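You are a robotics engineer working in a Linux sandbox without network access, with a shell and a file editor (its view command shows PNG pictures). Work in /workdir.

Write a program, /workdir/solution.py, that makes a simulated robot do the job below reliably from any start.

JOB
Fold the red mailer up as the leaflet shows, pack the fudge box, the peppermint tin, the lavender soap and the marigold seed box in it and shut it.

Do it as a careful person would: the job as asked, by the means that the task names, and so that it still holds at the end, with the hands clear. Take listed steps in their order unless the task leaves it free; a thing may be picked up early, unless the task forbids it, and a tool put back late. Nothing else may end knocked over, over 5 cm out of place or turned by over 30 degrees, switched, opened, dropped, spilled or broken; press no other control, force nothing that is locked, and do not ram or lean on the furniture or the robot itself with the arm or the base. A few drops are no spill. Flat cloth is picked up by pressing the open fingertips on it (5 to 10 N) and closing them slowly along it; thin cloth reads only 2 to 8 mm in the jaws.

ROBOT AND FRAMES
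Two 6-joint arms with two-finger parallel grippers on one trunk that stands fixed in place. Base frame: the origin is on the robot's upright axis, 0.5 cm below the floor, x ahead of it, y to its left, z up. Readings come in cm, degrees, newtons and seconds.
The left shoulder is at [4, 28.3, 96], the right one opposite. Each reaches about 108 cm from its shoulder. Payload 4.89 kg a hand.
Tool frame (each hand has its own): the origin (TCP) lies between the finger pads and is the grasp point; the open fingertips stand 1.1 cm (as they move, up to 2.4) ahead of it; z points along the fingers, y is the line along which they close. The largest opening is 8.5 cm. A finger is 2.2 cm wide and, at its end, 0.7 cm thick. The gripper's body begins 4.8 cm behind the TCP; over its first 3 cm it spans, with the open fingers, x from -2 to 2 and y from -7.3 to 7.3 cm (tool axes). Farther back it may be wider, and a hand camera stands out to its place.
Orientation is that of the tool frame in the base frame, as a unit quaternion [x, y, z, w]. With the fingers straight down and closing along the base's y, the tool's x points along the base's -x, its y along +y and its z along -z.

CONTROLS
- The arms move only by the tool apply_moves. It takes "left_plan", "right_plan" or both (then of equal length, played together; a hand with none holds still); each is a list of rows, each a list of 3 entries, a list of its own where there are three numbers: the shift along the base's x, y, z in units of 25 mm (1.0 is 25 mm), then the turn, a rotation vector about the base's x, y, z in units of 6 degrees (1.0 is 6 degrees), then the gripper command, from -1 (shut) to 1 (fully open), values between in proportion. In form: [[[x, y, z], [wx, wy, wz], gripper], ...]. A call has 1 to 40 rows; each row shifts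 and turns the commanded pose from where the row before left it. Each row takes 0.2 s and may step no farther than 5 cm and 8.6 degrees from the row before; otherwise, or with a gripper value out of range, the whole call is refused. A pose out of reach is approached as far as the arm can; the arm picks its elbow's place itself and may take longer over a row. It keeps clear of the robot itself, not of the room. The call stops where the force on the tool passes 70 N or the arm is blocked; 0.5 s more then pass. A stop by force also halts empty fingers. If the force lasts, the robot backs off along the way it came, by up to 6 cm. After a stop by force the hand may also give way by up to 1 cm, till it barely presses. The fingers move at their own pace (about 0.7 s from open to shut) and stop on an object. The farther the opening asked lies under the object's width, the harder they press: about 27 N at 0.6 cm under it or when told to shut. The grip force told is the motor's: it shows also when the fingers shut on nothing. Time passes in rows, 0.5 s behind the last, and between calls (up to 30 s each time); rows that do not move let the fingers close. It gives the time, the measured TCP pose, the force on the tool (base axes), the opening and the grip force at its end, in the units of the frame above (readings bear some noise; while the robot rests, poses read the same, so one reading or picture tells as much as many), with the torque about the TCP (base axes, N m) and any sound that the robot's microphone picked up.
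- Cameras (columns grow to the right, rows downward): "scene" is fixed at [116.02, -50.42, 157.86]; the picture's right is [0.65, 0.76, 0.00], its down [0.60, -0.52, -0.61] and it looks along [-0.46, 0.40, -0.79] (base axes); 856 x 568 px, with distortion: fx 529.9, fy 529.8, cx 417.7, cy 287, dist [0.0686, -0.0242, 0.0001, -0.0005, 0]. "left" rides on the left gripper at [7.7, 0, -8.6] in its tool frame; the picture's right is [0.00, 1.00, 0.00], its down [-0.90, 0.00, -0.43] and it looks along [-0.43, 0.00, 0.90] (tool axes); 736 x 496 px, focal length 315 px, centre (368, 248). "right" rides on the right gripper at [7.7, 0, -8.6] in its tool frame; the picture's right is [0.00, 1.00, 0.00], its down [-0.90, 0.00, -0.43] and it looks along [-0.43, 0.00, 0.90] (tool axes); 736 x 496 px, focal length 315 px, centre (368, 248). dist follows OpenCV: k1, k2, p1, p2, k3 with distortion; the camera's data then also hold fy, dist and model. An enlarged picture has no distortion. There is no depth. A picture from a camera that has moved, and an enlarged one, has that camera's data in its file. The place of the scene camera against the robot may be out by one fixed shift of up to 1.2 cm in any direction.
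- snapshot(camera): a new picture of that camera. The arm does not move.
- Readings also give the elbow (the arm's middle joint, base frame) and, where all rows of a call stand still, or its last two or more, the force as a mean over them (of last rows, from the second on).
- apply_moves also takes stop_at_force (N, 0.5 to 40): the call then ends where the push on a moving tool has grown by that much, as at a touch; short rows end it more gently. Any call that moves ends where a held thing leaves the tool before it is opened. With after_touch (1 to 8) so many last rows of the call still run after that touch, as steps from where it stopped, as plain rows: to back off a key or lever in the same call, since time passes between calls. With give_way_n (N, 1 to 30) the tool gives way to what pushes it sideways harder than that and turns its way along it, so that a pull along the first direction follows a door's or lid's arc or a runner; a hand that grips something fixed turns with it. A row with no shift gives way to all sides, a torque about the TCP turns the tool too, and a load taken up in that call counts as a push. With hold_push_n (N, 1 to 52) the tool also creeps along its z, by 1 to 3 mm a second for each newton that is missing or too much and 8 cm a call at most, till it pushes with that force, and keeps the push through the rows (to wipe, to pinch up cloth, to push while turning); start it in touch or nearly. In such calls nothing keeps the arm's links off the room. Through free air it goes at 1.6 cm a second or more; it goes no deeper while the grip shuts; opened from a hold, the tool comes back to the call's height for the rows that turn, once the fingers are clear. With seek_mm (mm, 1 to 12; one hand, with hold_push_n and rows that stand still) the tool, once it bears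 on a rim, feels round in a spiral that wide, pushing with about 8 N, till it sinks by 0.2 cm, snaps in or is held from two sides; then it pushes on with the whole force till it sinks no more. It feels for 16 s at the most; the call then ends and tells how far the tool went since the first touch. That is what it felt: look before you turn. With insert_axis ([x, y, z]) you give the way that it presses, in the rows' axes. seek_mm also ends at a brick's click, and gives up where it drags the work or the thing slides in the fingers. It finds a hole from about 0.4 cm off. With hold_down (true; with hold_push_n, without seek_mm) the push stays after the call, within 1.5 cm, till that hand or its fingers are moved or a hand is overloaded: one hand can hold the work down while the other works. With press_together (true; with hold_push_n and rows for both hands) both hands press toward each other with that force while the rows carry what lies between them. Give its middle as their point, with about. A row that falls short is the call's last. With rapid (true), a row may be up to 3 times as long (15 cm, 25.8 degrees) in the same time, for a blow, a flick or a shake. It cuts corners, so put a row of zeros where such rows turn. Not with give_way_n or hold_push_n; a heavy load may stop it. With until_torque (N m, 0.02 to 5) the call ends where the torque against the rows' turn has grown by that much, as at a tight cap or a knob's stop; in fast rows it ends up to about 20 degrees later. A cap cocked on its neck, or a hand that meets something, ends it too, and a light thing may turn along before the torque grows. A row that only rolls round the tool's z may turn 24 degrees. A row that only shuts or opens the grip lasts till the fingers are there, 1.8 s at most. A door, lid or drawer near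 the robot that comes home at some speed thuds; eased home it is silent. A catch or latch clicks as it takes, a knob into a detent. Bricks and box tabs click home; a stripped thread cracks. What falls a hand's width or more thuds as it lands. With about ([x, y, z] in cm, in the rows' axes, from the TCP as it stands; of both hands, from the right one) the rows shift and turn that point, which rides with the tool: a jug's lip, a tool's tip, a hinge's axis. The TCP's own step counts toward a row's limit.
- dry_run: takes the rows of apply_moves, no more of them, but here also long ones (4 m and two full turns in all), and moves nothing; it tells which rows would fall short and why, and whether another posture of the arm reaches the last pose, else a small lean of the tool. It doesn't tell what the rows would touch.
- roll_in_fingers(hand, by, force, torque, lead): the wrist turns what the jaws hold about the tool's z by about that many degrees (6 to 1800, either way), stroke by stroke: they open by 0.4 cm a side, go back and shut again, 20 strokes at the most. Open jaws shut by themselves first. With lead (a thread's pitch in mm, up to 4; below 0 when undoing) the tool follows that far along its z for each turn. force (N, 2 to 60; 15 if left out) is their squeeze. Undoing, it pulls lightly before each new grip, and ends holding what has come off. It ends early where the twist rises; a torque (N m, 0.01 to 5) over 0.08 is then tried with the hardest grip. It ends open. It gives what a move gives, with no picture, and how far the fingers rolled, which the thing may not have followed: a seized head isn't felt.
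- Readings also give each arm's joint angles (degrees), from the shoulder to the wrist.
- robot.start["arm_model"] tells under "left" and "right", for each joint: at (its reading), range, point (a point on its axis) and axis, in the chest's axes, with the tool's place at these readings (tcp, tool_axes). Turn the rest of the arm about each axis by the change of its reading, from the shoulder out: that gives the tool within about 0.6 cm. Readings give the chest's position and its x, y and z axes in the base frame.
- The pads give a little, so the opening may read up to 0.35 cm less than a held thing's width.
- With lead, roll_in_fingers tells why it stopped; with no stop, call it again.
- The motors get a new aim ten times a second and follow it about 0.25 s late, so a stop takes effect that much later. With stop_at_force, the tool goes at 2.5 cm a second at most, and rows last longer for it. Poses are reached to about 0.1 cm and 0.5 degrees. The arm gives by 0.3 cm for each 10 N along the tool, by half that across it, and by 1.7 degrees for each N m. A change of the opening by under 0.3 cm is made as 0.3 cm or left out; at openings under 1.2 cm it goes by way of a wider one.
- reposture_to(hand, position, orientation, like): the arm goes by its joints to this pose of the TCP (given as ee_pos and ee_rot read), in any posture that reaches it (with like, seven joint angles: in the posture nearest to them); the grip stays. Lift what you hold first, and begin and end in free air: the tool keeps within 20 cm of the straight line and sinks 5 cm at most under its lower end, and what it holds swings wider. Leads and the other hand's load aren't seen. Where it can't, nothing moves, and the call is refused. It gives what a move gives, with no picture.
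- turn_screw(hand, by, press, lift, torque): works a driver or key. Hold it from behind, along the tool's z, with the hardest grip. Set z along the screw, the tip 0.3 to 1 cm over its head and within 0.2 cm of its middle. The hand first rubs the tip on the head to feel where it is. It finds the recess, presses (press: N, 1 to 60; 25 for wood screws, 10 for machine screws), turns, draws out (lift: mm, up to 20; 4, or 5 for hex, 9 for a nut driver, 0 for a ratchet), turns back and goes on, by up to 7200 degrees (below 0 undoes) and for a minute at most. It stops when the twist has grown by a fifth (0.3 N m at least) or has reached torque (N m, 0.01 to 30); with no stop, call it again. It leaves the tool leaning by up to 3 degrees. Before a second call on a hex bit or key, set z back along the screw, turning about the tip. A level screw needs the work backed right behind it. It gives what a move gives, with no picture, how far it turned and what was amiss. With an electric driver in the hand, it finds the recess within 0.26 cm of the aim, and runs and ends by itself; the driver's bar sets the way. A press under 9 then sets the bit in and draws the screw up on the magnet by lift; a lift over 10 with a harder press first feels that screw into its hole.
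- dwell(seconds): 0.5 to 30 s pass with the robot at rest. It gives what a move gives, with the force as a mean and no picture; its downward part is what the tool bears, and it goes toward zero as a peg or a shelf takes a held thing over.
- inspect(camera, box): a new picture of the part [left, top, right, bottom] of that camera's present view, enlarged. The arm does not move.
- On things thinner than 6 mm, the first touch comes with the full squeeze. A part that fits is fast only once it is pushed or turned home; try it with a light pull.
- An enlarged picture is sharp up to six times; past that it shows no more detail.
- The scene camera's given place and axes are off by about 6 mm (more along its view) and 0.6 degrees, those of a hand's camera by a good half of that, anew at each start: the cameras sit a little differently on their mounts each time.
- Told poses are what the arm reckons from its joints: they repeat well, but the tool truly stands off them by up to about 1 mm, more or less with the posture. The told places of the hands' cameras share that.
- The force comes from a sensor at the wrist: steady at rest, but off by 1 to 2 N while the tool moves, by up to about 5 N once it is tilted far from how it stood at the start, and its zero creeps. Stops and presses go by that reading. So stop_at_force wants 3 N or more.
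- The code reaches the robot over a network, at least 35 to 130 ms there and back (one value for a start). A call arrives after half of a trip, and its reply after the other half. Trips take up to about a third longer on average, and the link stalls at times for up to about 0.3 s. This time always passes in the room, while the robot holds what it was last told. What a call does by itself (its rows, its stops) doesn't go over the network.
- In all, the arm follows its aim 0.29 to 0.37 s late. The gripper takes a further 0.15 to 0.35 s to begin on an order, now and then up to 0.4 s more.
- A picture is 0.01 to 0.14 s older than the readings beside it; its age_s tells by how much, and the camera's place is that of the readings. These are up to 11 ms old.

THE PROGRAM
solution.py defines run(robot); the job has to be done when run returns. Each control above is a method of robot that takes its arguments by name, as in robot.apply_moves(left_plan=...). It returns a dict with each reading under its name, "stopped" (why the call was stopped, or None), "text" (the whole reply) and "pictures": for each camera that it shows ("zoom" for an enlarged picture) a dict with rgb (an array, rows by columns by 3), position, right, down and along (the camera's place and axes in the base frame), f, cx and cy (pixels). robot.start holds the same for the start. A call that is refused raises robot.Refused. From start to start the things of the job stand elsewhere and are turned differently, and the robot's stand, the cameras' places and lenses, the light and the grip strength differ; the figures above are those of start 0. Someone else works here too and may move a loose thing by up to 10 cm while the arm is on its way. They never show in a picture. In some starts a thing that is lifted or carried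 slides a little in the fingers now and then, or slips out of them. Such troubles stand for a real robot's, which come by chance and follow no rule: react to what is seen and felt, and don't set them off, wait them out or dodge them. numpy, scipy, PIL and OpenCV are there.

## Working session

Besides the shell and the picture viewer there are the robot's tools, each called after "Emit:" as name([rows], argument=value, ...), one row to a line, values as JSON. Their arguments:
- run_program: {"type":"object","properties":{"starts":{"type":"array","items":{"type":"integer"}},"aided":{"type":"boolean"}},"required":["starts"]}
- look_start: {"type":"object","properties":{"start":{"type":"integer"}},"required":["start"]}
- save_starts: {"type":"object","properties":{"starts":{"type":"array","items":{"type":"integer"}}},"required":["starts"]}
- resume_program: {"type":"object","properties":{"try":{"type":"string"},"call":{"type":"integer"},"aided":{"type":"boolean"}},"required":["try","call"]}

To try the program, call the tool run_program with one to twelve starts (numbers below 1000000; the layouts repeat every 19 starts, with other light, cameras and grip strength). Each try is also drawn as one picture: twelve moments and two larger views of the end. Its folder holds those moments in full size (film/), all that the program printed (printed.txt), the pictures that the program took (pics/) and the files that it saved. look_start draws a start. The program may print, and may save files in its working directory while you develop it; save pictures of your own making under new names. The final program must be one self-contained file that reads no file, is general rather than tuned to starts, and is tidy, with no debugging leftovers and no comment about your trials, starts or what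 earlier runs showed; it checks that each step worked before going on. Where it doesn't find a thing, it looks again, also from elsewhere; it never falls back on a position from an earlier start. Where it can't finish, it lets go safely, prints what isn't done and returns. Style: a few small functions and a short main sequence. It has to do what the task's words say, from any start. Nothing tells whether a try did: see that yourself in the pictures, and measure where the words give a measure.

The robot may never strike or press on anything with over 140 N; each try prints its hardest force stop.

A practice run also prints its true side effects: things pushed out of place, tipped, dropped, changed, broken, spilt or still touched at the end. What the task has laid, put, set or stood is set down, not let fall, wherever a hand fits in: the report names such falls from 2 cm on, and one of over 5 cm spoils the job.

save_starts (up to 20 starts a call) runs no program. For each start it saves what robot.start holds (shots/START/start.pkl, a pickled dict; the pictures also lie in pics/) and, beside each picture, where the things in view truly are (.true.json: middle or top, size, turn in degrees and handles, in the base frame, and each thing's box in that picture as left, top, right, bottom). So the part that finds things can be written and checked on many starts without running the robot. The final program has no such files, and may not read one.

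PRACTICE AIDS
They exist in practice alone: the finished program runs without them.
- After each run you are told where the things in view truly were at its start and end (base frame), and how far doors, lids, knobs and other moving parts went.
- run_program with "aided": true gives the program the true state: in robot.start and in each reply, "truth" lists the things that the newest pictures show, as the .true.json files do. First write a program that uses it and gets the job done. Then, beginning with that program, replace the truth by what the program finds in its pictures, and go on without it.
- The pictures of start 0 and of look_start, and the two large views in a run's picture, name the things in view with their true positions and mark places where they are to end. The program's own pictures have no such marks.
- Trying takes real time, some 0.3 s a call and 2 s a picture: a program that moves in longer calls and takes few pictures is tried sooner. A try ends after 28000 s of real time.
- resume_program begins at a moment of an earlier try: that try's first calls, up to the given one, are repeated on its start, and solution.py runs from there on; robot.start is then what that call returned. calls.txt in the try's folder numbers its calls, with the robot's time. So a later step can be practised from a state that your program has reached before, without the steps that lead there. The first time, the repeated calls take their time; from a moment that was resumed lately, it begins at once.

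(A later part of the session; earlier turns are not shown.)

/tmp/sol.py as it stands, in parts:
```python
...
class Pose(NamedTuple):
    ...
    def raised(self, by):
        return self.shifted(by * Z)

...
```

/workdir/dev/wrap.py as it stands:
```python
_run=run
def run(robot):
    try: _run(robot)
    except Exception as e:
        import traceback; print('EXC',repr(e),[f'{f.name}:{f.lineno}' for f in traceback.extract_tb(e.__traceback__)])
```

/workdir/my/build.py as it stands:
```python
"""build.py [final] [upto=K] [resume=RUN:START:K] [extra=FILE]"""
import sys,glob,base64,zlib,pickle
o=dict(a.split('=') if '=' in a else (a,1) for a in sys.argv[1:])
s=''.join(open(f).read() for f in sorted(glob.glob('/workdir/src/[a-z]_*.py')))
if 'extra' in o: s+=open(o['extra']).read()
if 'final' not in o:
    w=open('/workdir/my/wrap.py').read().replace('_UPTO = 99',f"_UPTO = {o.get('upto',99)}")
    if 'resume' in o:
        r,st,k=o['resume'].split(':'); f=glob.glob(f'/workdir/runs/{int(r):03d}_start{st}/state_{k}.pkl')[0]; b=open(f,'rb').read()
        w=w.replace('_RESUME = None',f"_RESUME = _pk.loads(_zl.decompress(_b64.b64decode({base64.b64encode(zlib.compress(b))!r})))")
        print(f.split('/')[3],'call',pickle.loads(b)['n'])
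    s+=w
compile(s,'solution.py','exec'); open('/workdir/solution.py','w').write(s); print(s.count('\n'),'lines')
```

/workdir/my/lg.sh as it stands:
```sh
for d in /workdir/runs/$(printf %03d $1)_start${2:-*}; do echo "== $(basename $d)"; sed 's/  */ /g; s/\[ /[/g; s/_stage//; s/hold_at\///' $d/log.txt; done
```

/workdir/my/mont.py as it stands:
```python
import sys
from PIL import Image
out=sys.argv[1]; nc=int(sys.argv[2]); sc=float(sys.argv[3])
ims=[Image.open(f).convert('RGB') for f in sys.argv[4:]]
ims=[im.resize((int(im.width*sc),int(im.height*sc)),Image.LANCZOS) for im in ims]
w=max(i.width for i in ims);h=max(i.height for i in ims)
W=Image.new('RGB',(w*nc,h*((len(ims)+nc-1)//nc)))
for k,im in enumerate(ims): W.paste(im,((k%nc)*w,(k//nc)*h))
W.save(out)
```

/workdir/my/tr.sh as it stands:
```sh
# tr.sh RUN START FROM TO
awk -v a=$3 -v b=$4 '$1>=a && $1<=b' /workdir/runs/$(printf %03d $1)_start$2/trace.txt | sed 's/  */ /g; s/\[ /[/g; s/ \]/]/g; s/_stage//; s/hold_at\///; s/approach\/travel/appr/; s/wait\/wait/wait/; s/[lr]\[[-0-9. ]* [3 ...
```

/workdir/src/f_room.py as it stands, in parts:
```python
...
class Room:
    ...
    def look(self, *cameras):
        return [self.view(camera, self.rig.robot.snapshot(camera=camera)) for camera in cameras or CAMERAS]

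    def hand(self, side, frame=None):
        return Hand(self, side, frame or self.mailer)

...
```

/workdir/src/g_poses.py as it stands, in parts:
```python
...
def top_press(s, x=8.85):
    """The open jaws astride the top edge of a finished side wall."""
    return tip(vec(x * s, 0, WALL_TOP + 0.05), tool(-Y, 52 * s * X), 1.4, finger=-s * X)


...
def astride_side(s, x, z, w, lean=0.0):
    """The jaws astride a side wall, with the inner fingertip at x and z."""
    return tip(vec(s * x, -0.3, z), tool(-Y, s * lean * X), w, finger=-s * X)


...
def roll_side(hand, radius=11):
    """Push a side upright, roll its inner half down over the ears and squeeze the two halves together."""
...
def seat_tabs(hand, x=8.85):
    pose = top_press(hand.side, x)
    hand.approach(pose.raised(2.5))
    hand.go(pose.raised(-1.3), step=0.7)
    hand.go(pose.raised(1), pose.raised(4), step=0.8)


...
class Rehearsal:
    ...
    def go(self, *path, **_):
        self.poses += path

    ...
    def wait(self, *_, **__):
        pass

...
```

Emit:
resume_program(try="050_start0", call=405, aided=true)

```text
start 0: the program ran to its end; ended at 760 s after 17 calls; force stops 0; side effects: gift box front is still touched; picture: runs/051_start0/film.png
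truly, at the start (base frame, cm): red mailer middle [69.3, -11.0, 74.7], turned -24.0 degrees; fudge box middle [27.6, -10.3, 75.5], turned 25.0 degrees; red mailer inside top [69.5, -10.7, 74.8], turned -24.0 degrees; peppermint tin middle [47.9, 10.3, 75.4], turned 142.0 degrees; lavender soap middle [107.8, -23.0, 75.6], turned -62.0 degrees; marigold seed box middle [97.4, -13.9, 75.5], turned -35.0 degrees; mailer leaflet middle [69.9, 28.2, 87.8], turned -7.0 degrees; red mailer front wall middle [65.7, -19.0, 74.7], turned to 0.0 degrees (shut 90.0, open 0.0); red mailer right front ear middle [76.2, -23.7, 74.7], turned to -0.0 degrees (shut 90.0, open 0.0); red mailer left front ear middle [55.3, -14.1, 74.7], turned to -0.0 degrees (shut 90.0, open 0.0); red mailer left lid wing middle [67.0, 9.2, 74.7], turned to 0.0 degrees (shut 90.0, open 0.0); red mailer left back ear middle [62.5, 1.6, 74.7], turned to 0.0 degrees (shut 90.0, open 0.0); red mailer right outer wall middle [80.7, -16.2, 74.7], turned to -0.0 degrees (shut 90.0, open 0.0); red mailer tuck flap middle [80.0, 12.4, 74.7], turned to -0.0 degrees (shut 90.0, open 0.0); red mailer left outer wall middle [57.9, -5.8, 74.7], turned to -0.0 degrees (shut 90.0, open 0.0); red mailer right wall top middle [83.9, -17.6, 74.7], turned to 0.0 degrees (shut 90.0, open 0.0)
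truly, at the end (base frame, cm): red mailer middle [54.5, -4.0, 74.7], turned -54.0 degrees; fudge box middle [27.6, -10.3, 75.5], turned 25.0 degrees; red mailer inside top [54.8, -3.8, 74.8], turned -54.0 degrees; peppermint tin middle [81.9, 1.1, 75.4], turned 152.0 degrees; lavender soap middle [107.8, -23.0, 75.6], turned -62.0 degrees; marigold seed box middle [97.4, -13.9, 75.5], turned -35.0 degrees; red mailer right inner wall middle [60.6, -12.4, 81.4], turned to 71.9 degrees (shut 90.0, open 0.0); red mailer front wall middle [49.9, -7.3, 77.8], turned to 89.8 degrees (shut 90.0, open 0.0); red mailer left front ear middle [46.7, 1.3, 77.7], turned to 92.3 degrees (shut 90.0, open 0.0); red mailer right lid wing middle [65.9, -8.7, 86.5], turned to 6.4 degrees (shut 90.0, open 0.0); red mailer right wall top middle [62.3, -14.7, 80.0], turned to 34.8 degrees (shut 90.0, open 0.0); red mailer right front ear middle [57.2, -13.1, 77.7], turned to 89.3 degrees (shut 90.0, open 0.0); red mailer right back ear middle [62.6, -9.4, 77.9], turned to 86.3 degrees (shut 90.0, open 0.0); red mailer right outer wall middle [61.1, -13.1, 77.2], turned to 51.8 degrees (shut 90.0, open 0.0); red mailer left outer wall middle [47.6, 5.4, 76.8], turned to 43.4 degrees (shut 90.0, open 0.0); red mailer left back ear middle [51.9, 5.5, 77.9], turned to 85.5 degrees (shut 90.0, open 0.0)
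truly, parts that move: red mailer front wall turns from 90 (shut) to 0 (open) degrees: 0 at the start, 0 to 92.4 on the way, 89.8 at the end; red mailer right front ear turns from 90 (shut) to 0 (open) degrees: -0 at the start, -0 to 90 on the way, 89.3 at the end; red mailer left front ear turns from 90 (shut) to 0 (open) degrees: -0 at the start, -0 to 92.4 on the way, 92.3 at the end; red mailer left lid wing turns from 90 (shut) to 0 (open) degrees: 0 at the start, 0 to 0.1 on the way, 0.1 at the end; red mailer left back ear turns from 90 (shut) to 0 (open) degrees: 0 at the start, 0 to 87.3 on the way, 85.5 at the end; red mailer right outer wall turns from 90 (shut) to 0 (open) degrees: -0 at the start, -0 to 90.4 on the way, 51.8 at the end; red mailer tuck flap turns from 90 (shut) to 0 (open) degrees: -0 at the start, -0 to 1 on the way, 1 at the end; red mailer left outer wall turns from 90 (shut) to 0 (open) degrees: -0 at the start, -0 to 43.6 on the way, 43.4 at the end
```

```bash
cd /workdir && sh my/tr.sh 51 0 381 440 ; sh my/lg.sh 51
```

```text
412 exp l[-4.6 -5.7 6.] F[1 0 2] w0.28 g22 r[9.1 -0.2 3.5] F[-3 0 -1] w1.43 e[-1 0 1] 0 bw=85 fw=90 lbe=86 lfe=92 low=44 rbe=90 rfe=90 riw=120 rlw=6 row=90 rwt=59
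413 exp l[-4.6 -5.7 6.] F[2 0 4] w0.31 g22 r[9. -0.2 5.5] F[-3 0 -2] w1.43 g1 e[-1 -1 1] 0 rwt=56
414 exp l[-4.5 -5.7 6.] F[6 0 3] w0.31 g23 r[9. -0.2 5.5] F[-6 0 -1] w0.93 g26 e[0 0 1] 0 rwt=58
415 exp/wait l[-4.5 -5.7 6.] F[4 0 2] w0.31 g22 r[9. -0.2 5.5] F[-5 0 -1] w0.93 g27 e[0 0 1] 0 
416 exp l[-4.5 -5.7 6.] F[5 0 2] w0.31 g22 r[9. -0.2 5.5] F[-6 -2 5] w0.93 g27 e[0 0 1] 0 
417 exp l[-4.5 -5.7 6.] F[5 1 1] w0.31 g22 r[9. -0.2 5.4] F[-6 -5 14] w0.93 g27 e[0 0 1] 0 
418 exp l[-4.5 -5.7 6.] F[5 1 1] w0.31 g22 r[9. -0.2 5.4] F[-7 -7 25] w0.93 g27 e[0 0 1] 0 rwt=60
419 exp l[-4.5 -5.7 5.9] F[5 1 1] w0.31 g22 r[9. -0.2 5.4] F[-7 -10 34] w0.93 g27 e[0 0 1] 0 
420 exp/wait l[-4.5 -5.7 6.] F[6 2 -1] w0.31 g22 r[9. -0.2 5.4] F[-7 -10 34] w0.93 g27 e[0 0 1] 0 riw=116 rwt=64
421 exp l[-4.6 -5.7 5.9] F[1 -1 6] w0.31 g22 r[9.1 -0.3 4.] F[-2 0 1] w3.04 e[-1 -1 1] 0 riw=111 rwt=58
422 exp l[-4.6 -5.7 5.9] F[0 0 4] w0.28 g22 r[9.1 -0.2 11.5] F[0 0 -1] w3.01 e[-1 0 1] 0 riw=72 row=52 rwt=35
== 051_start0
#0 e call 410 t=741
END 422 t=760 bw=85 fw=90 lbe=86 lfe=92 low=43 rbe=90 rfe=89 riw=72 rlw=6 row=52 rwt=35
```

```bash
cd /workdir && cat > /tmp/x6.py <<'EOF'
def exp(room):
    s=1; hand=room.hand(s); room.look('right')
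    hand.go(*(astride_side(s,*at) for at in ((8.1,1,1.7),(8.1,5.5,1.7),(8.1,6.5,1.7,26),(8.5,7.3,1.7,52))),step=1.2)
    hand.go(top_press(s,8.7).raised(-1.3),step=.7)
    hand.wait(3)
    hand.go(top_press(s,8.7).raised(5),step=1.5)
    hand.wait(1)
    roll_side(hand,7)
    seat_tabs(hand)
def stages(): yield 'e', exp, {}
def rest(*a): pass
EOF
python3 my/build.py resume=50:0:99 extra=/tmp/x6.py
```

```text
050_start0 call 405
1885 lines
```

Emit:
resume_program(try="050_start0", call=405, aided=true)

```text
start 0: the program ran to its end; ended at 783 s after 23 calls; force stops 0; side effects: gift box front is still touched; picture: runs/052_start0/film.png
truly, at the start (base frame, cm): red mailer middle [69.3, -11.0, 74.7], turned -24.0 degrees; fudge box middle [27.6, -10.3, 75.5], turned 25.0 degrees; red mailer inside top [69.5, -10.7, 74.8], turned -24.0 degrees; peppermint tin middle [47.9, 10.3, 75.4], turned 142.0 degrees; lavender soap middle [107.8, -23.0, 75.6], turned -62.0 degrees; marigold seed box middle [97.4, -13.9, 75.5], turned -35.0 degrees; mailer leaflet middle [69.9, 28.2, 87.8], turned -7.0 degrees; red mailer front wall middle [65.7, -19.0, 74.7], turned to 0.0 degrees (shut 90.0, open 0.0); red mailer right front ear middle [76.2, -23.7, 74.7], turned to -0.0 degrees (shut 90.0, open 0.0); red mailer left front ear middle [55.3, -14.1, 74.7], turned to -0.0 degrees (shut 90.0, open 0.0); red mailer left lid wing middle [67.0, 9.2, 74.7], turned to 0.0 degrees (shut 90.0, open 0.0); red mailer left back ear middle [62.5, 1.6, 74.7], turned to 0.0 degrees (shut 90.0, open 0.0); red mailer right outer wall middle [80.7, -16.2, 74.7], turned to -0.0 degrees (shut 90.0, open 0.0); red mailer tuck flap middle [80.0, 12.4, 74.7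], turned to -0.0 degrees (shut 90.0, open 0.0); red mailer left outer wall middle [57.9, -5.8, 74.7], turned to -0.0 degrees (shut 90.0, open 0.0); red mailer right wall top middle [83.9, -17.6, 74.7], turned to 0.0 degrees (shut 90.0, open 0.0)
truly, at the end (base frame, cm): red mailer middle [54.6, -4.1, 74.7], turned -54.0 degrees; fudge box middle [27.6, -10.3, 75.5], turned 25.0 degrees; red mailer inside top [54.9, -3.8, 74.9], turned -54.0 degrees; peppermint tin middle [81.9, 1.1, 75.4], turned 152.0 degrees; lavender soap middle [107.8, -23.0, 75.6], turned -62.0 degrees; marigold seed box middle [97.4, -13.9, 75.5], turned -35.0 degrees; red mailer right inner wall middle [61.1, -12.9, 81.4], turned to 71.1 degrees (shut 90.0, open 0.0); red mailer front wall middle [50.0, -7.4, 77.9], turned to 89.3 degrees (shut 90.0, open 0.0); red mailer left front ear middle [46.8, 1.2, 77.8], turned to 92.3 degrees (shut 90.0, open 0.0); red mailer right lid wing middle [65.9, -8.8, 86.5], turned to 6.4 degrees (shut 90.0, open 0.0); red mailer right wall top middle [62.7, -15.1, 79.6], turned to 34.9 degrees (shut 90.0, open 0.0); red mailer right outer wall middle [61.4, -13.4, 77.0], turned to 46.4 degrees (shut 90.0, open 0.0); red mailer right front ear middle [57.4, -13.2, 77.8], turned to 89.3 degrees (shut 90.0, open 0.0); red mailer right back ear middle [62.8, -9.5, 77.9], turned to 85.2 degrees (shut 90.0, open 0.0); red mailer left outer wall middle [47.7, 5.3, 76.9], turned to 43.3 degrees (shut 90.0, open 0.0); red mailer left back ear middle [51.9, 5.3, 77.9], turned to 85.5 degrees (shut 90.0, open 0.0)
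truly, parts that move: red mailer front wall turns from 90 (shut) to 0 (open) degrees: 0 at the start, 0 to 90.2 on the way, 89.3 at the end; red mailer right front ear turns from 90 (shut) to 0 (open) degrees: -0 at the start, -0 to 89.9 on the way, 89.3 at the end; red mailer left front ear turns from 90 (shut) to 0 (open) degrees: -0 at the start, -0 to 92.4 on the way, 92.3 at the end; red mailer left lid wing turns from 90 (shut) to 0 (open) degrees: 0 at the start, 0 to 0 on the way, 0 at the end; red mailer left back ear turns from 90 (shut) to 0 (open) degrees: 0 at the start, 0 to 85.5 on the way, 85.5 at the end; red mailer right outer wall turns from 90 (shut) to 0 (open) degrees: -0 at the start, -0 to 90.4 on the way, 46.4 at the end; red mailer tuck flap turns from 90 (shut) to 0 (open) degrees: -0 at the start, -0 to -0 on the way, -0 at the end; red mailer left outer wall turns from 90 (shut) to 0 (open) degrees: -0 at the start, -0 to 43.5 on the way, 43.3 at the end
```

```bash
cd /workdir && sh my/tr.sh 52 0 381 440 | sed 's/ l\[[^w]*w[0-9.]* g[0-9]*//'; sh my/lg.sh 52
```

```text
412 exp r[11. -0.2 8.2] F[0 -1 1] w1.61 e[-1 0 1] 0 bw=85 fw=90 lbe=86 lfe=92 low=43 rfe=89 riw=70 rlw=6 row=86 rwt=35
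413 exp r[11.2 -0.1 7.2] F[-2 -12 28] w1.89 g11 e[-1 0 1] 0 riw=66 row=84 rwt=62
414 exp/wait r[11.2 -0.1 7.2] F[-2 -11 28] w1.89 g13 e[-1 0 1] 0 
415 exp r[11.1 0. 12.7] F[0 -1 0] w1.36 e[-2 -1 1] 0 riw=70 row=52 rwt=35
416 exp/wait r[11.1 0. 12.7] F[0 -1 0] w1.36 e[-2 -1 1] 0 
417 roll_side/appr r[25.5 -0.3 10.4] F[-1 0 0] w4.37 e[-2 -1 1] 0 
418 appr/wait r[25.5 -0.3 10.4] F[0 0 0] w4.37 e[-2 -1 1] 0 
419 exp/roll_side r[13.2 -0.3 8.8] F[0 0 0] w4.37 e[-2 -1 1] 0 
420 exp/roll_side r[8.1 -0.3 3.8] F[-2 0 0] w3.44 e[-2 -1 1] 0 riw=105 row=89 rwt=54
421 exp/roll_side r[9. -0.3 3.2] F[-4 0 -3] w0.93 g27 e[-1 -1 2] 0 tilt1 riw=122 rwt=58
422 exp/roll_side r[9.1 -0.3 3.8] F[-2 1 -1] w3.04 e[-1 0 1] 0 riw=114 rwt=55
423 exp/roll_side r[9. -0.3 11.3] F[-1 0 -1] w3.04 e[-2 -1 1] 0 riw=71 row=52 rwt=35
424 seat_tabs/appr r[11.2 -0. 10.] F[0 -1 1] w1.4 e[-2 -1 1] 0 
425 appr/wait r[11.2 -0. 10.] F[0 -1 1] w1.4 e[-2 -1 1] 0 
426 exp/seat_tabs r[11.8 -0. 7.3] F[8 -5 28] w1.92 g13 e[-2 -1 1] 0 riw=57 row=46 rwt=63
427 exp/seat_tabs r[11.2 -0. 8.8] F[0 0 1] w1.4 e[-3 0 1] 0 riw=80 rwt=40
428 exp/seat_tabs r[11.2 -0. 11.6] F[0 0 0] w1.4 e[0 0 1] 0 tilt1 riw=71 rwt=35
== 052_start0
#0 e call 410 t=741
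 STOP 427 exp/seat_tabs stopped in row 4 (right hand): the held thing left the tool;
END 428 t=783 bw=85 fw=89 lbe=86 lfe=92 low=43 rfe=89 riw=71 rlw=6 row=46 rwt=35
```

```bash
cd /workdir && ls runs/052_start0/film runs/052_start0/pics; python3 my/mont.py /tmp/a.png 2 1 runs/052_start0/pics/*right.png runs/052_start0/pics/*left.png
```

```text
runs/052_start0/film:
00_738s.png
01_738s.png
02_742s.png
03_742s.png
04_742s.png
05_742s.png
06_742s.png
07_783s.png
08_783s.png
09_783s.png
10_783s.png
11_783s.png

runs/052_start0/pics:
461_scene.json
461_scene.png
462_scene.json
462_scene.png
463_left.json
463_left.png
464_right.json
464_right.png
465_right.json
465_right.png
```

View /tmp/a.png

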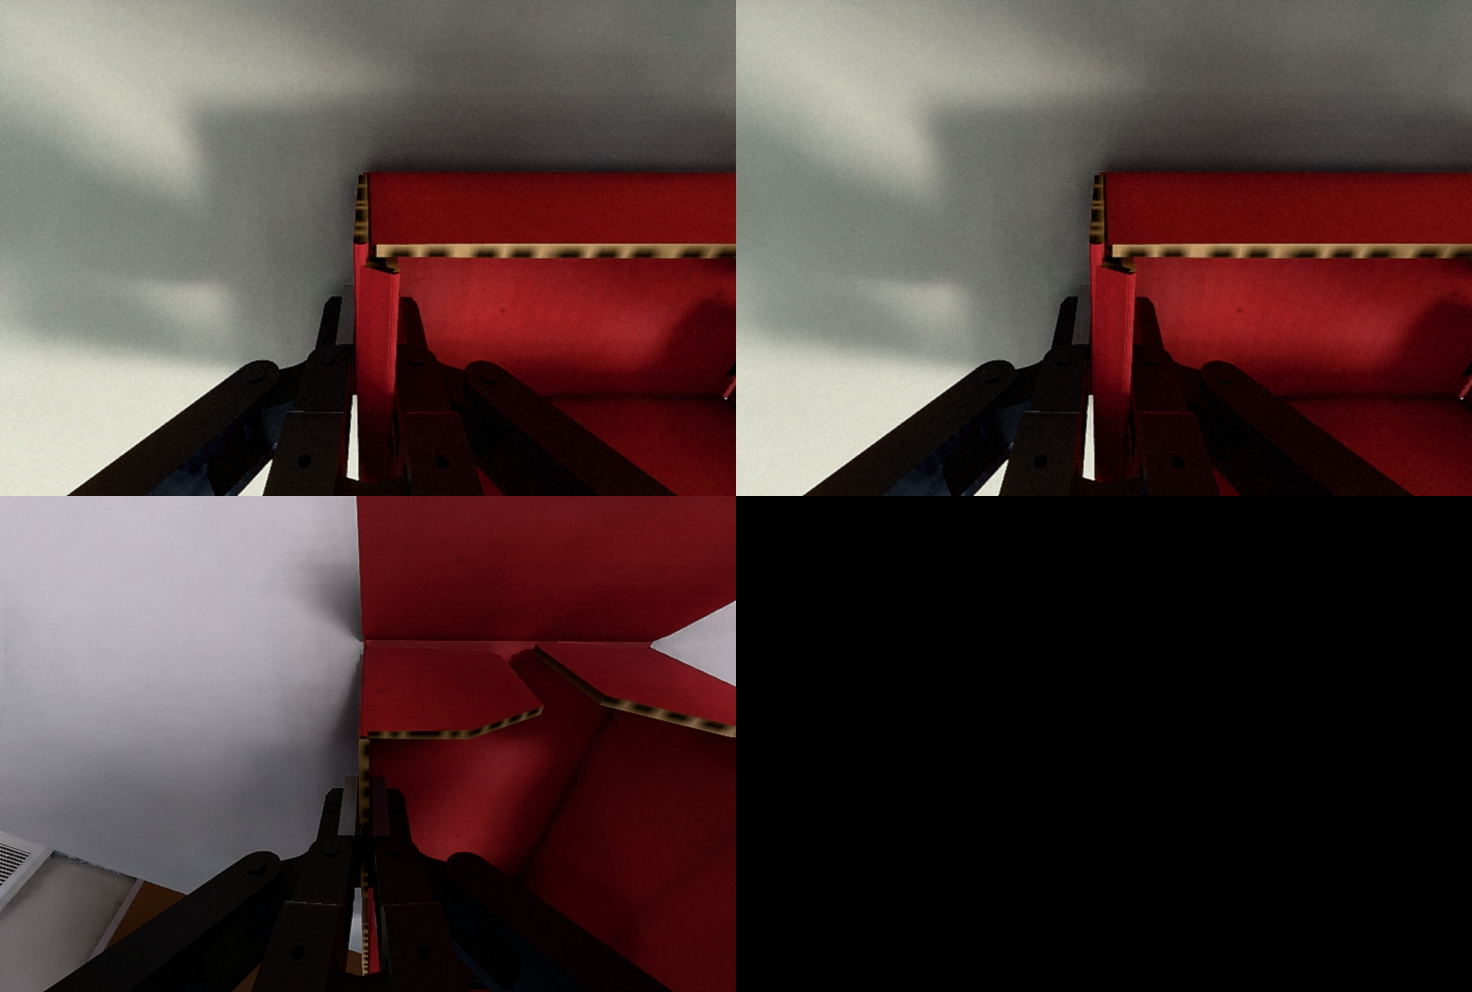

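```bash
cd /workdir && cat > /tmp/x6.py <<'EOF'
def exp(room):
    s=1; hand=room.hand(s)
    hand.go(*(astride_side(s,*at) for at in ((8.1,1,1.7),(8.1,5.5,1.7),(8.1,6.5,1.7,26),(8.3,7.3,2.2,60))),step=1.2)
    for z in (6,5.4,4.8,4.3):
        hand.go(astride_side(s,8.3,z,2.2,60),step=.5)
        hand.wait(2)
    hand.go(astride_side(s,8.3,12,2.2,60),step=1.5)
    hand.wait(1)
    roll_side(hand,7)
    seat_tabs(hand)
def stages(): yield 'e', exp, {}
def rest(*a): pass
EOF
python3 my/build.py resume=50:0:99 extra=/tmp/x6.py
```

```text
050_start0 call 405
1886 lines
```

Emit:
resume_program(try="050_start0", call=405, aided=true)

```text
start 0: the program ran to its end; ended at 807 s after 36 calls; force stops 0; side effects: gift box front is still touched; picture: runs/053_start0/film.png
truly, at the start (base frame, cm): red mailer middle [69.3, -11.0, 74.7], turned -24.0 degrees; fudge box middle [27.6, -10.3, 75.5], turned 25.0 degrees; red mailer inside top [69.5, -10.7, 74.8], turned -24.0 degrees; peppermint tin middle [47.9, 10.3, 75.4], turned 142.0 degrees; lavender soap middle [107.8, -23.0, 75.6], turned -62.0 degrees; marigold seed box middle [97.4, -13.9, 75.5], turned -35.0 degrees; mailer leaflet middle [69.9, 28.2, 87.8], turned -7.0 degrees; red mailer front wall middle [65.7, -19.0, 74.7], turned to 0.0 degrees (shut 90.0, open 0.0); red mailer right front ear middle [76.2, -23.7, 74.7], turned to -0.0 degrees (shut 90.0, open 0.0); red mailer left front ear middle [55.3, -14.1, 74.7], turned to -0.0 degrees (shut 90.0, open 0.0); red mailer left lid wing middle [67.0, 9.2, 74.7], turned to 0.0 degrees (shut 90.0, open 0.0); red mailer left back ear middle [62.5, 1.6, 74.7], turned to 0.0 degrees (shut 90.0, open 0.0); red mailer right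 outer wall middle [80.7, -16.2, 74.7], turned to -0.0 degrees (shut 90.0, open 0.0); red mailer tuck flap middle [80.0, 12.4, 74.7], turned to -0.0 degrees (shut 90.0, open 0.0); red mailer left outer wall middle [57.9, -5.8, 74.7], turned to -0.0 degrees (shut 90.0, open 0.0); red mailer right wall top middle [83.9, -17.6, 74.7], turned to 0.0 degrees (shut 90.0, open 0.0)
truly, at the end (base frame, cm): red mailer middle [54.6, -4.1, 74.8], turned -54.0 degrees; fudge box middle [27.6, -10.3, 75.5], turned 25.0 degrees; red mailer inside top [54.9, -3.8, 74.9], turned -54.0 degrees; peppermint tin middle [81.9, 1.1, 75.4], turned 152.0 degrees; lavender soap middle [107.8, -23.0, 75.6], turned -62.0 degrees; marigold seed box middle [97.4, -13.9, 75.5], turned -35.0 degrees; red mailer front wall middle [50.0, -7.4, 77.9], turned to 89.3 degrees (shut 90.0, open 0.0); red mailer right inner wall middle [60.8, -12.5, 80.9], turned to 67.1 degrees (shut 90.0, open 0.0); red mailer left front ear middle [46.8, 1.3, 77.8], turned to 92.3 degrees (shut 90.0, open 0.0); red mailer right lid wing middle [65.8, -8.8, 86.6], turned to 6.4 degrees (shut 90.0, open 0.0); red mailer right wall top middle [62.6, -15.0, 79.9], turned to 51.3 degrees (shut 90.0, open 0.0); red mailer right outer wall middle [61.4, -13.3, 77.2], turned to 47.3 degrees (shut 90.0, open 0.0); red mailer right front ear middle [57.4, -13.2, 77.9], turned to 89.3 degrees (shut 90.0, open 0.0); red mailer right back ear middle [62.7, -9.5, 78.0], turned to 86.3 degrees (shut 90.0, open 0.0); red mailer left outer wall middle [47.8, 5.3, 76.9], turned to 43.2 degrees (shut 90.0, open 0.0); red mailer left back ear middle [51.9, 5.4, 77.9], turned to 85.5 degrees (shut 90.0, open 0.0)
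truly, parts that move: red mailer front wall turns from 90 (shut) to 0 (open) degrees: 0 at the start, 0 to 90.2 on the way, 89.3 at the end; red mailer right front ear turns from 90 (shut) to 0 (open) degrees: -0 at the start, -0 to 89.9 on the way, 89.3 at the end; red mailer left front ear turns from 90 (shut) to 0 (open) degrees: -0 at the start, -0 to 92.4 on the way, 92.3 at the end; red mailer left lid wing turns from 90 (shut) to 0 (open) degrees: 0 at the start, 0 to 0 on the way, 0 at the end; red mailer left back ear turns from 90 (shut) to 0 (open) degrees: 0 at the start, 0 to 85.5 on the way, 85.5 at the end; red mailer right outer wall turns from 90 (shut) to 0 (open) degrees: -0 at the start, -0 to 90.4 on the way, 47.3 at the end; red mailer tuck flap turns from 90 (shut) to 0 (open) degrees: -0 at the start, -0 to -0 on the way, -0 at the end; red mailer left outer wall turns from 90 (shut) to 0 (open) degrees: -0 at the start, -0 to 43.5 on the way, 43.2 at the end
```

```bash
cd /workdir && sh my/tr.sh 53 0 381 440 | sed 's/ l\[[^w]*w[0-9.]* g[0-9]*//'; sh my/lg.sh 53
```

```text
411 exp r[11. -0.2 7.7] F[1 -2 1] w2.17 e[-2 0 1] 0 bw=85 fw=90 lbe=86 lfe=92 low=43 rfe=89 riw=70 rlw=6 row=87 rwt=35
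412 exp r[11.1 -0.2 6.7] F[1 -2 11] w2.36 g5 e[-2 0 1] 0 riw=78 row=85 rwt=55
413 exp/wait r[11.1 -0.3 6.7] F[0 -2 11] w2.36 g4 e[-2 0 1] 0 
414 exp r[11.1 -0.3 6.6] F[0 -2 6] w2.45 g6 e[-3 0 1] 0 riw=68 rwt=62
415 exp r[11.1 -0.2 6.5] F[-2 -2 7] w2.51 g8 e[-1 0 1] 0 riw=64 rwt=66
416 exp r[11.1 -0.2 6.5] F[-2 -3 7] w2.48 g6 e[-1 0 1] 0 
417 exp r[11.2 -0.3 6.5] F[-1 -3 6] w2.51 g10 e[-1 0 1] 0 
418 exp r[11.1 -0.2 6.5] F[1 -1 3] w2.51 g11 e[-1 0 1] 0 
419 exp r[11.1 -0.2 6.4] F[0 -3 31] w2.6 g17 e[-1 0 1] 1 riw=60 rwt=70
420 exp/wait r[11.1 -0.2 6.4] F[-1 -4 29] w2.6 g15 e[-1 0 1] 0 
421 exp r[11.1 -0.2 6.3] F[0 -5 44] w2.76 g21 e[-1 1 1] 1 riw=55 rwt=74
422 exp/wait r[11. -0.2 6.1] F[-3 -4 41] w2.91 g20 e[-1 1 1] 1 riw=52 rwt=80
423 exp r[11. -0.2 6.1] F[-2 -2 6] w2.88 g18 e[0 0 1] 1 row=87 rwt=83
424 exp r[11. -0.2 6.1] F[-3 -3 7] w2.91 g26 e[1 1 1] 0 riw=48 rwt=85
425 exp r[11. -0.2 6.] F[-5 -4 54] w3.04 g27 e[1 1 1] 0 
426 exp/wait r[10.9 -0.2 5.9] F[-7 -5 51] w3.25 g26 e[1 1 1] 0 rwt=90
427 exp r[10.9 -0.3 11.5] F[0 -1 0] w2.2 e[2 0 6] 0 tilt3 riw=67 row=52 rwt=49
428 exp r[11. -0.3 12.3] F[-1 -1 0] w2.2 e[1 0 6] 0 tilt3 
429 exp/wait r[11. -0.3 12.3] F[-1 -1 0] w2.2 e[1 0 6] 0 tilt3 
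430 roll_side/appr r[25.5 -0.3 10.4] F[-1 0 0] w4.31 e[1 0 6] 0 tilt3 
431 appr/wait r[25.5 -0.3 10.4] F[-1 1 0] w4.31 e[1 0 6] 0 tilt3 
432 exp/roll_side r[13.2 -0.3 8.8] F[1 1 1] w4.31 e[1 0 5] 0 tilt3 row=84
433 exp/roll_side r[8. -0.3 3.8] F[-2 0 0] w3.32 e[0 0 4] 0 tilt2 riw=93 row=88 rwt=66
434 exp/roll_side r[9. -0.3 3.2] F[0 0 -3] w0.93 g26 e[0 0 3] 0 tilt1 riw=110 rwt=70
435 exp/roll_side r[8.9 -0.3 3.8] F[-1 0 -1] w3.04 e[0 0 3] 0 tilt1 
436 exp/roll_side r[8.9 -0.3 11.4] F[-1 0 -1] w3.04 e[0 0 3] 0 tilt1 
437 seat_tabs/appr r[11.1 -0.1 10.] F[0 -1 1] w1.43 e[0 0 3] 0 tilt1 
438 appr/wait r[11.1 -0.1 10.] F[0 -1 1] w1.43 e[0 0 3] 0 tilt1 riw=69 row=52 rwt=47
439 exp/seat_tabs r[11.7 0. 7.4] F[7 -6 29] w1.92 g13 e[-2 0 1] 0 riw=42 row=48 rwt=76
440 exp/seat_tabs r[11.1 -0. 9.1] F[0 -1 0] w1.43 e[0 0 2] 0 tilt1 riw=63 rwt=52
== 053_start0
#0 e call 410 t=741
 STOP 414 exp stopped in row 2 (right hand): the held thing left the tool;
 STOP 415 exp stopped in row 2 (right hand): the held thing left the tool;
 STOP 416 exp stopped in row 2 (right hand): the held thing left the tool;
 STOP 417 exp stopped in row 2 (right hand): the held thing left the tool;
 STOP 418 exp stopped in row 2 (right hand): the held thing left the tool;
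 STOP 423 exp stopped in row 1 (right hand): the held thing left the tool;
 STOP 424 exp stopped in row 4 (right hand): the held thing left the tool;
 STOP 427 exp stopped in row 6 (right hand): the held thing left the tool;
 STOP 440 exp/seat_tabs stopped in row 4 (right hand): the held thing left the tool;
END 441 t=807 bw=85 fw=89 lbe=86 lfe=92 low=43 rfe=89 riw=67 rlw=6 row=47 rwt=51
```

```bash
cd /workdir && python3 my/build.py && sh my/tr.sh 43 11 214 222
```

```text
1874 lines
214 fold_ear/wait l[-7.6 2.3 4.2] F[-3 -2 0] w0.0 g46 r[4.8 -5.5 6.] F[-2 2 14] w0.28 g72 e[3 2 0] -0 bw=80
215 ear/fold_ear l[-18.9 -0. 6.6] F[0 0 -1] w0.0 g47 r[4.7 -5.6 6.] F[2 1 12] w0.28 g73 e[2 2 0] -0 lbe=82
216 fold_ear/appr l[-18.9 -0. 6.6] F[0 0 -1] w0.0 g46 r[4.7 -5.6 6.] F[-2 1 16] w0.28 g73 e[2 2 0] -0 
217 appr/wait l[-18.9 -0. 6.6] F[1 0 -1] w0.0 g47 r[4.7 -5.5 6.] F[-3 2 15] w0.28 g73 e[2 2 0] -0 
218 ear/fold_ear l[-18.1 -10.4 4.4] F[0 0 -1] w0.0 g46 r[4.7 -5.6 6.] F[-2 1 14] w0.28 g72 e[2 2 0] -0 rbe=-35
219 let_go l[-18.1 -10.4 4.4] F[0 0 -1] w2.0 r[4.7 -5.6 6.] F[-3 1 16] w0.28 g72 e[2 2 0] -0 
220 let_go l[-22.8 -10.4 8.1] F[0 -1 0] w2.0 r[4.7 -5.6 6.] F[-3 2 15] w0.28 g73 e[2 2 0] -0 
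221 let_go l[-22.7 -10.4 8.1] F[0 0 0] w2.0 r[4.6 -5.6 5.4] F[0 2 1] w2.27 e[2 1 0] -0 fw=88
222 let_go l[-22.7 -10.4 8.1] F[0 -1 0] w2.0 r[5.8 -5.7 11.3] F[0 1 0] w2.27 e[2 1 0] -0 
```

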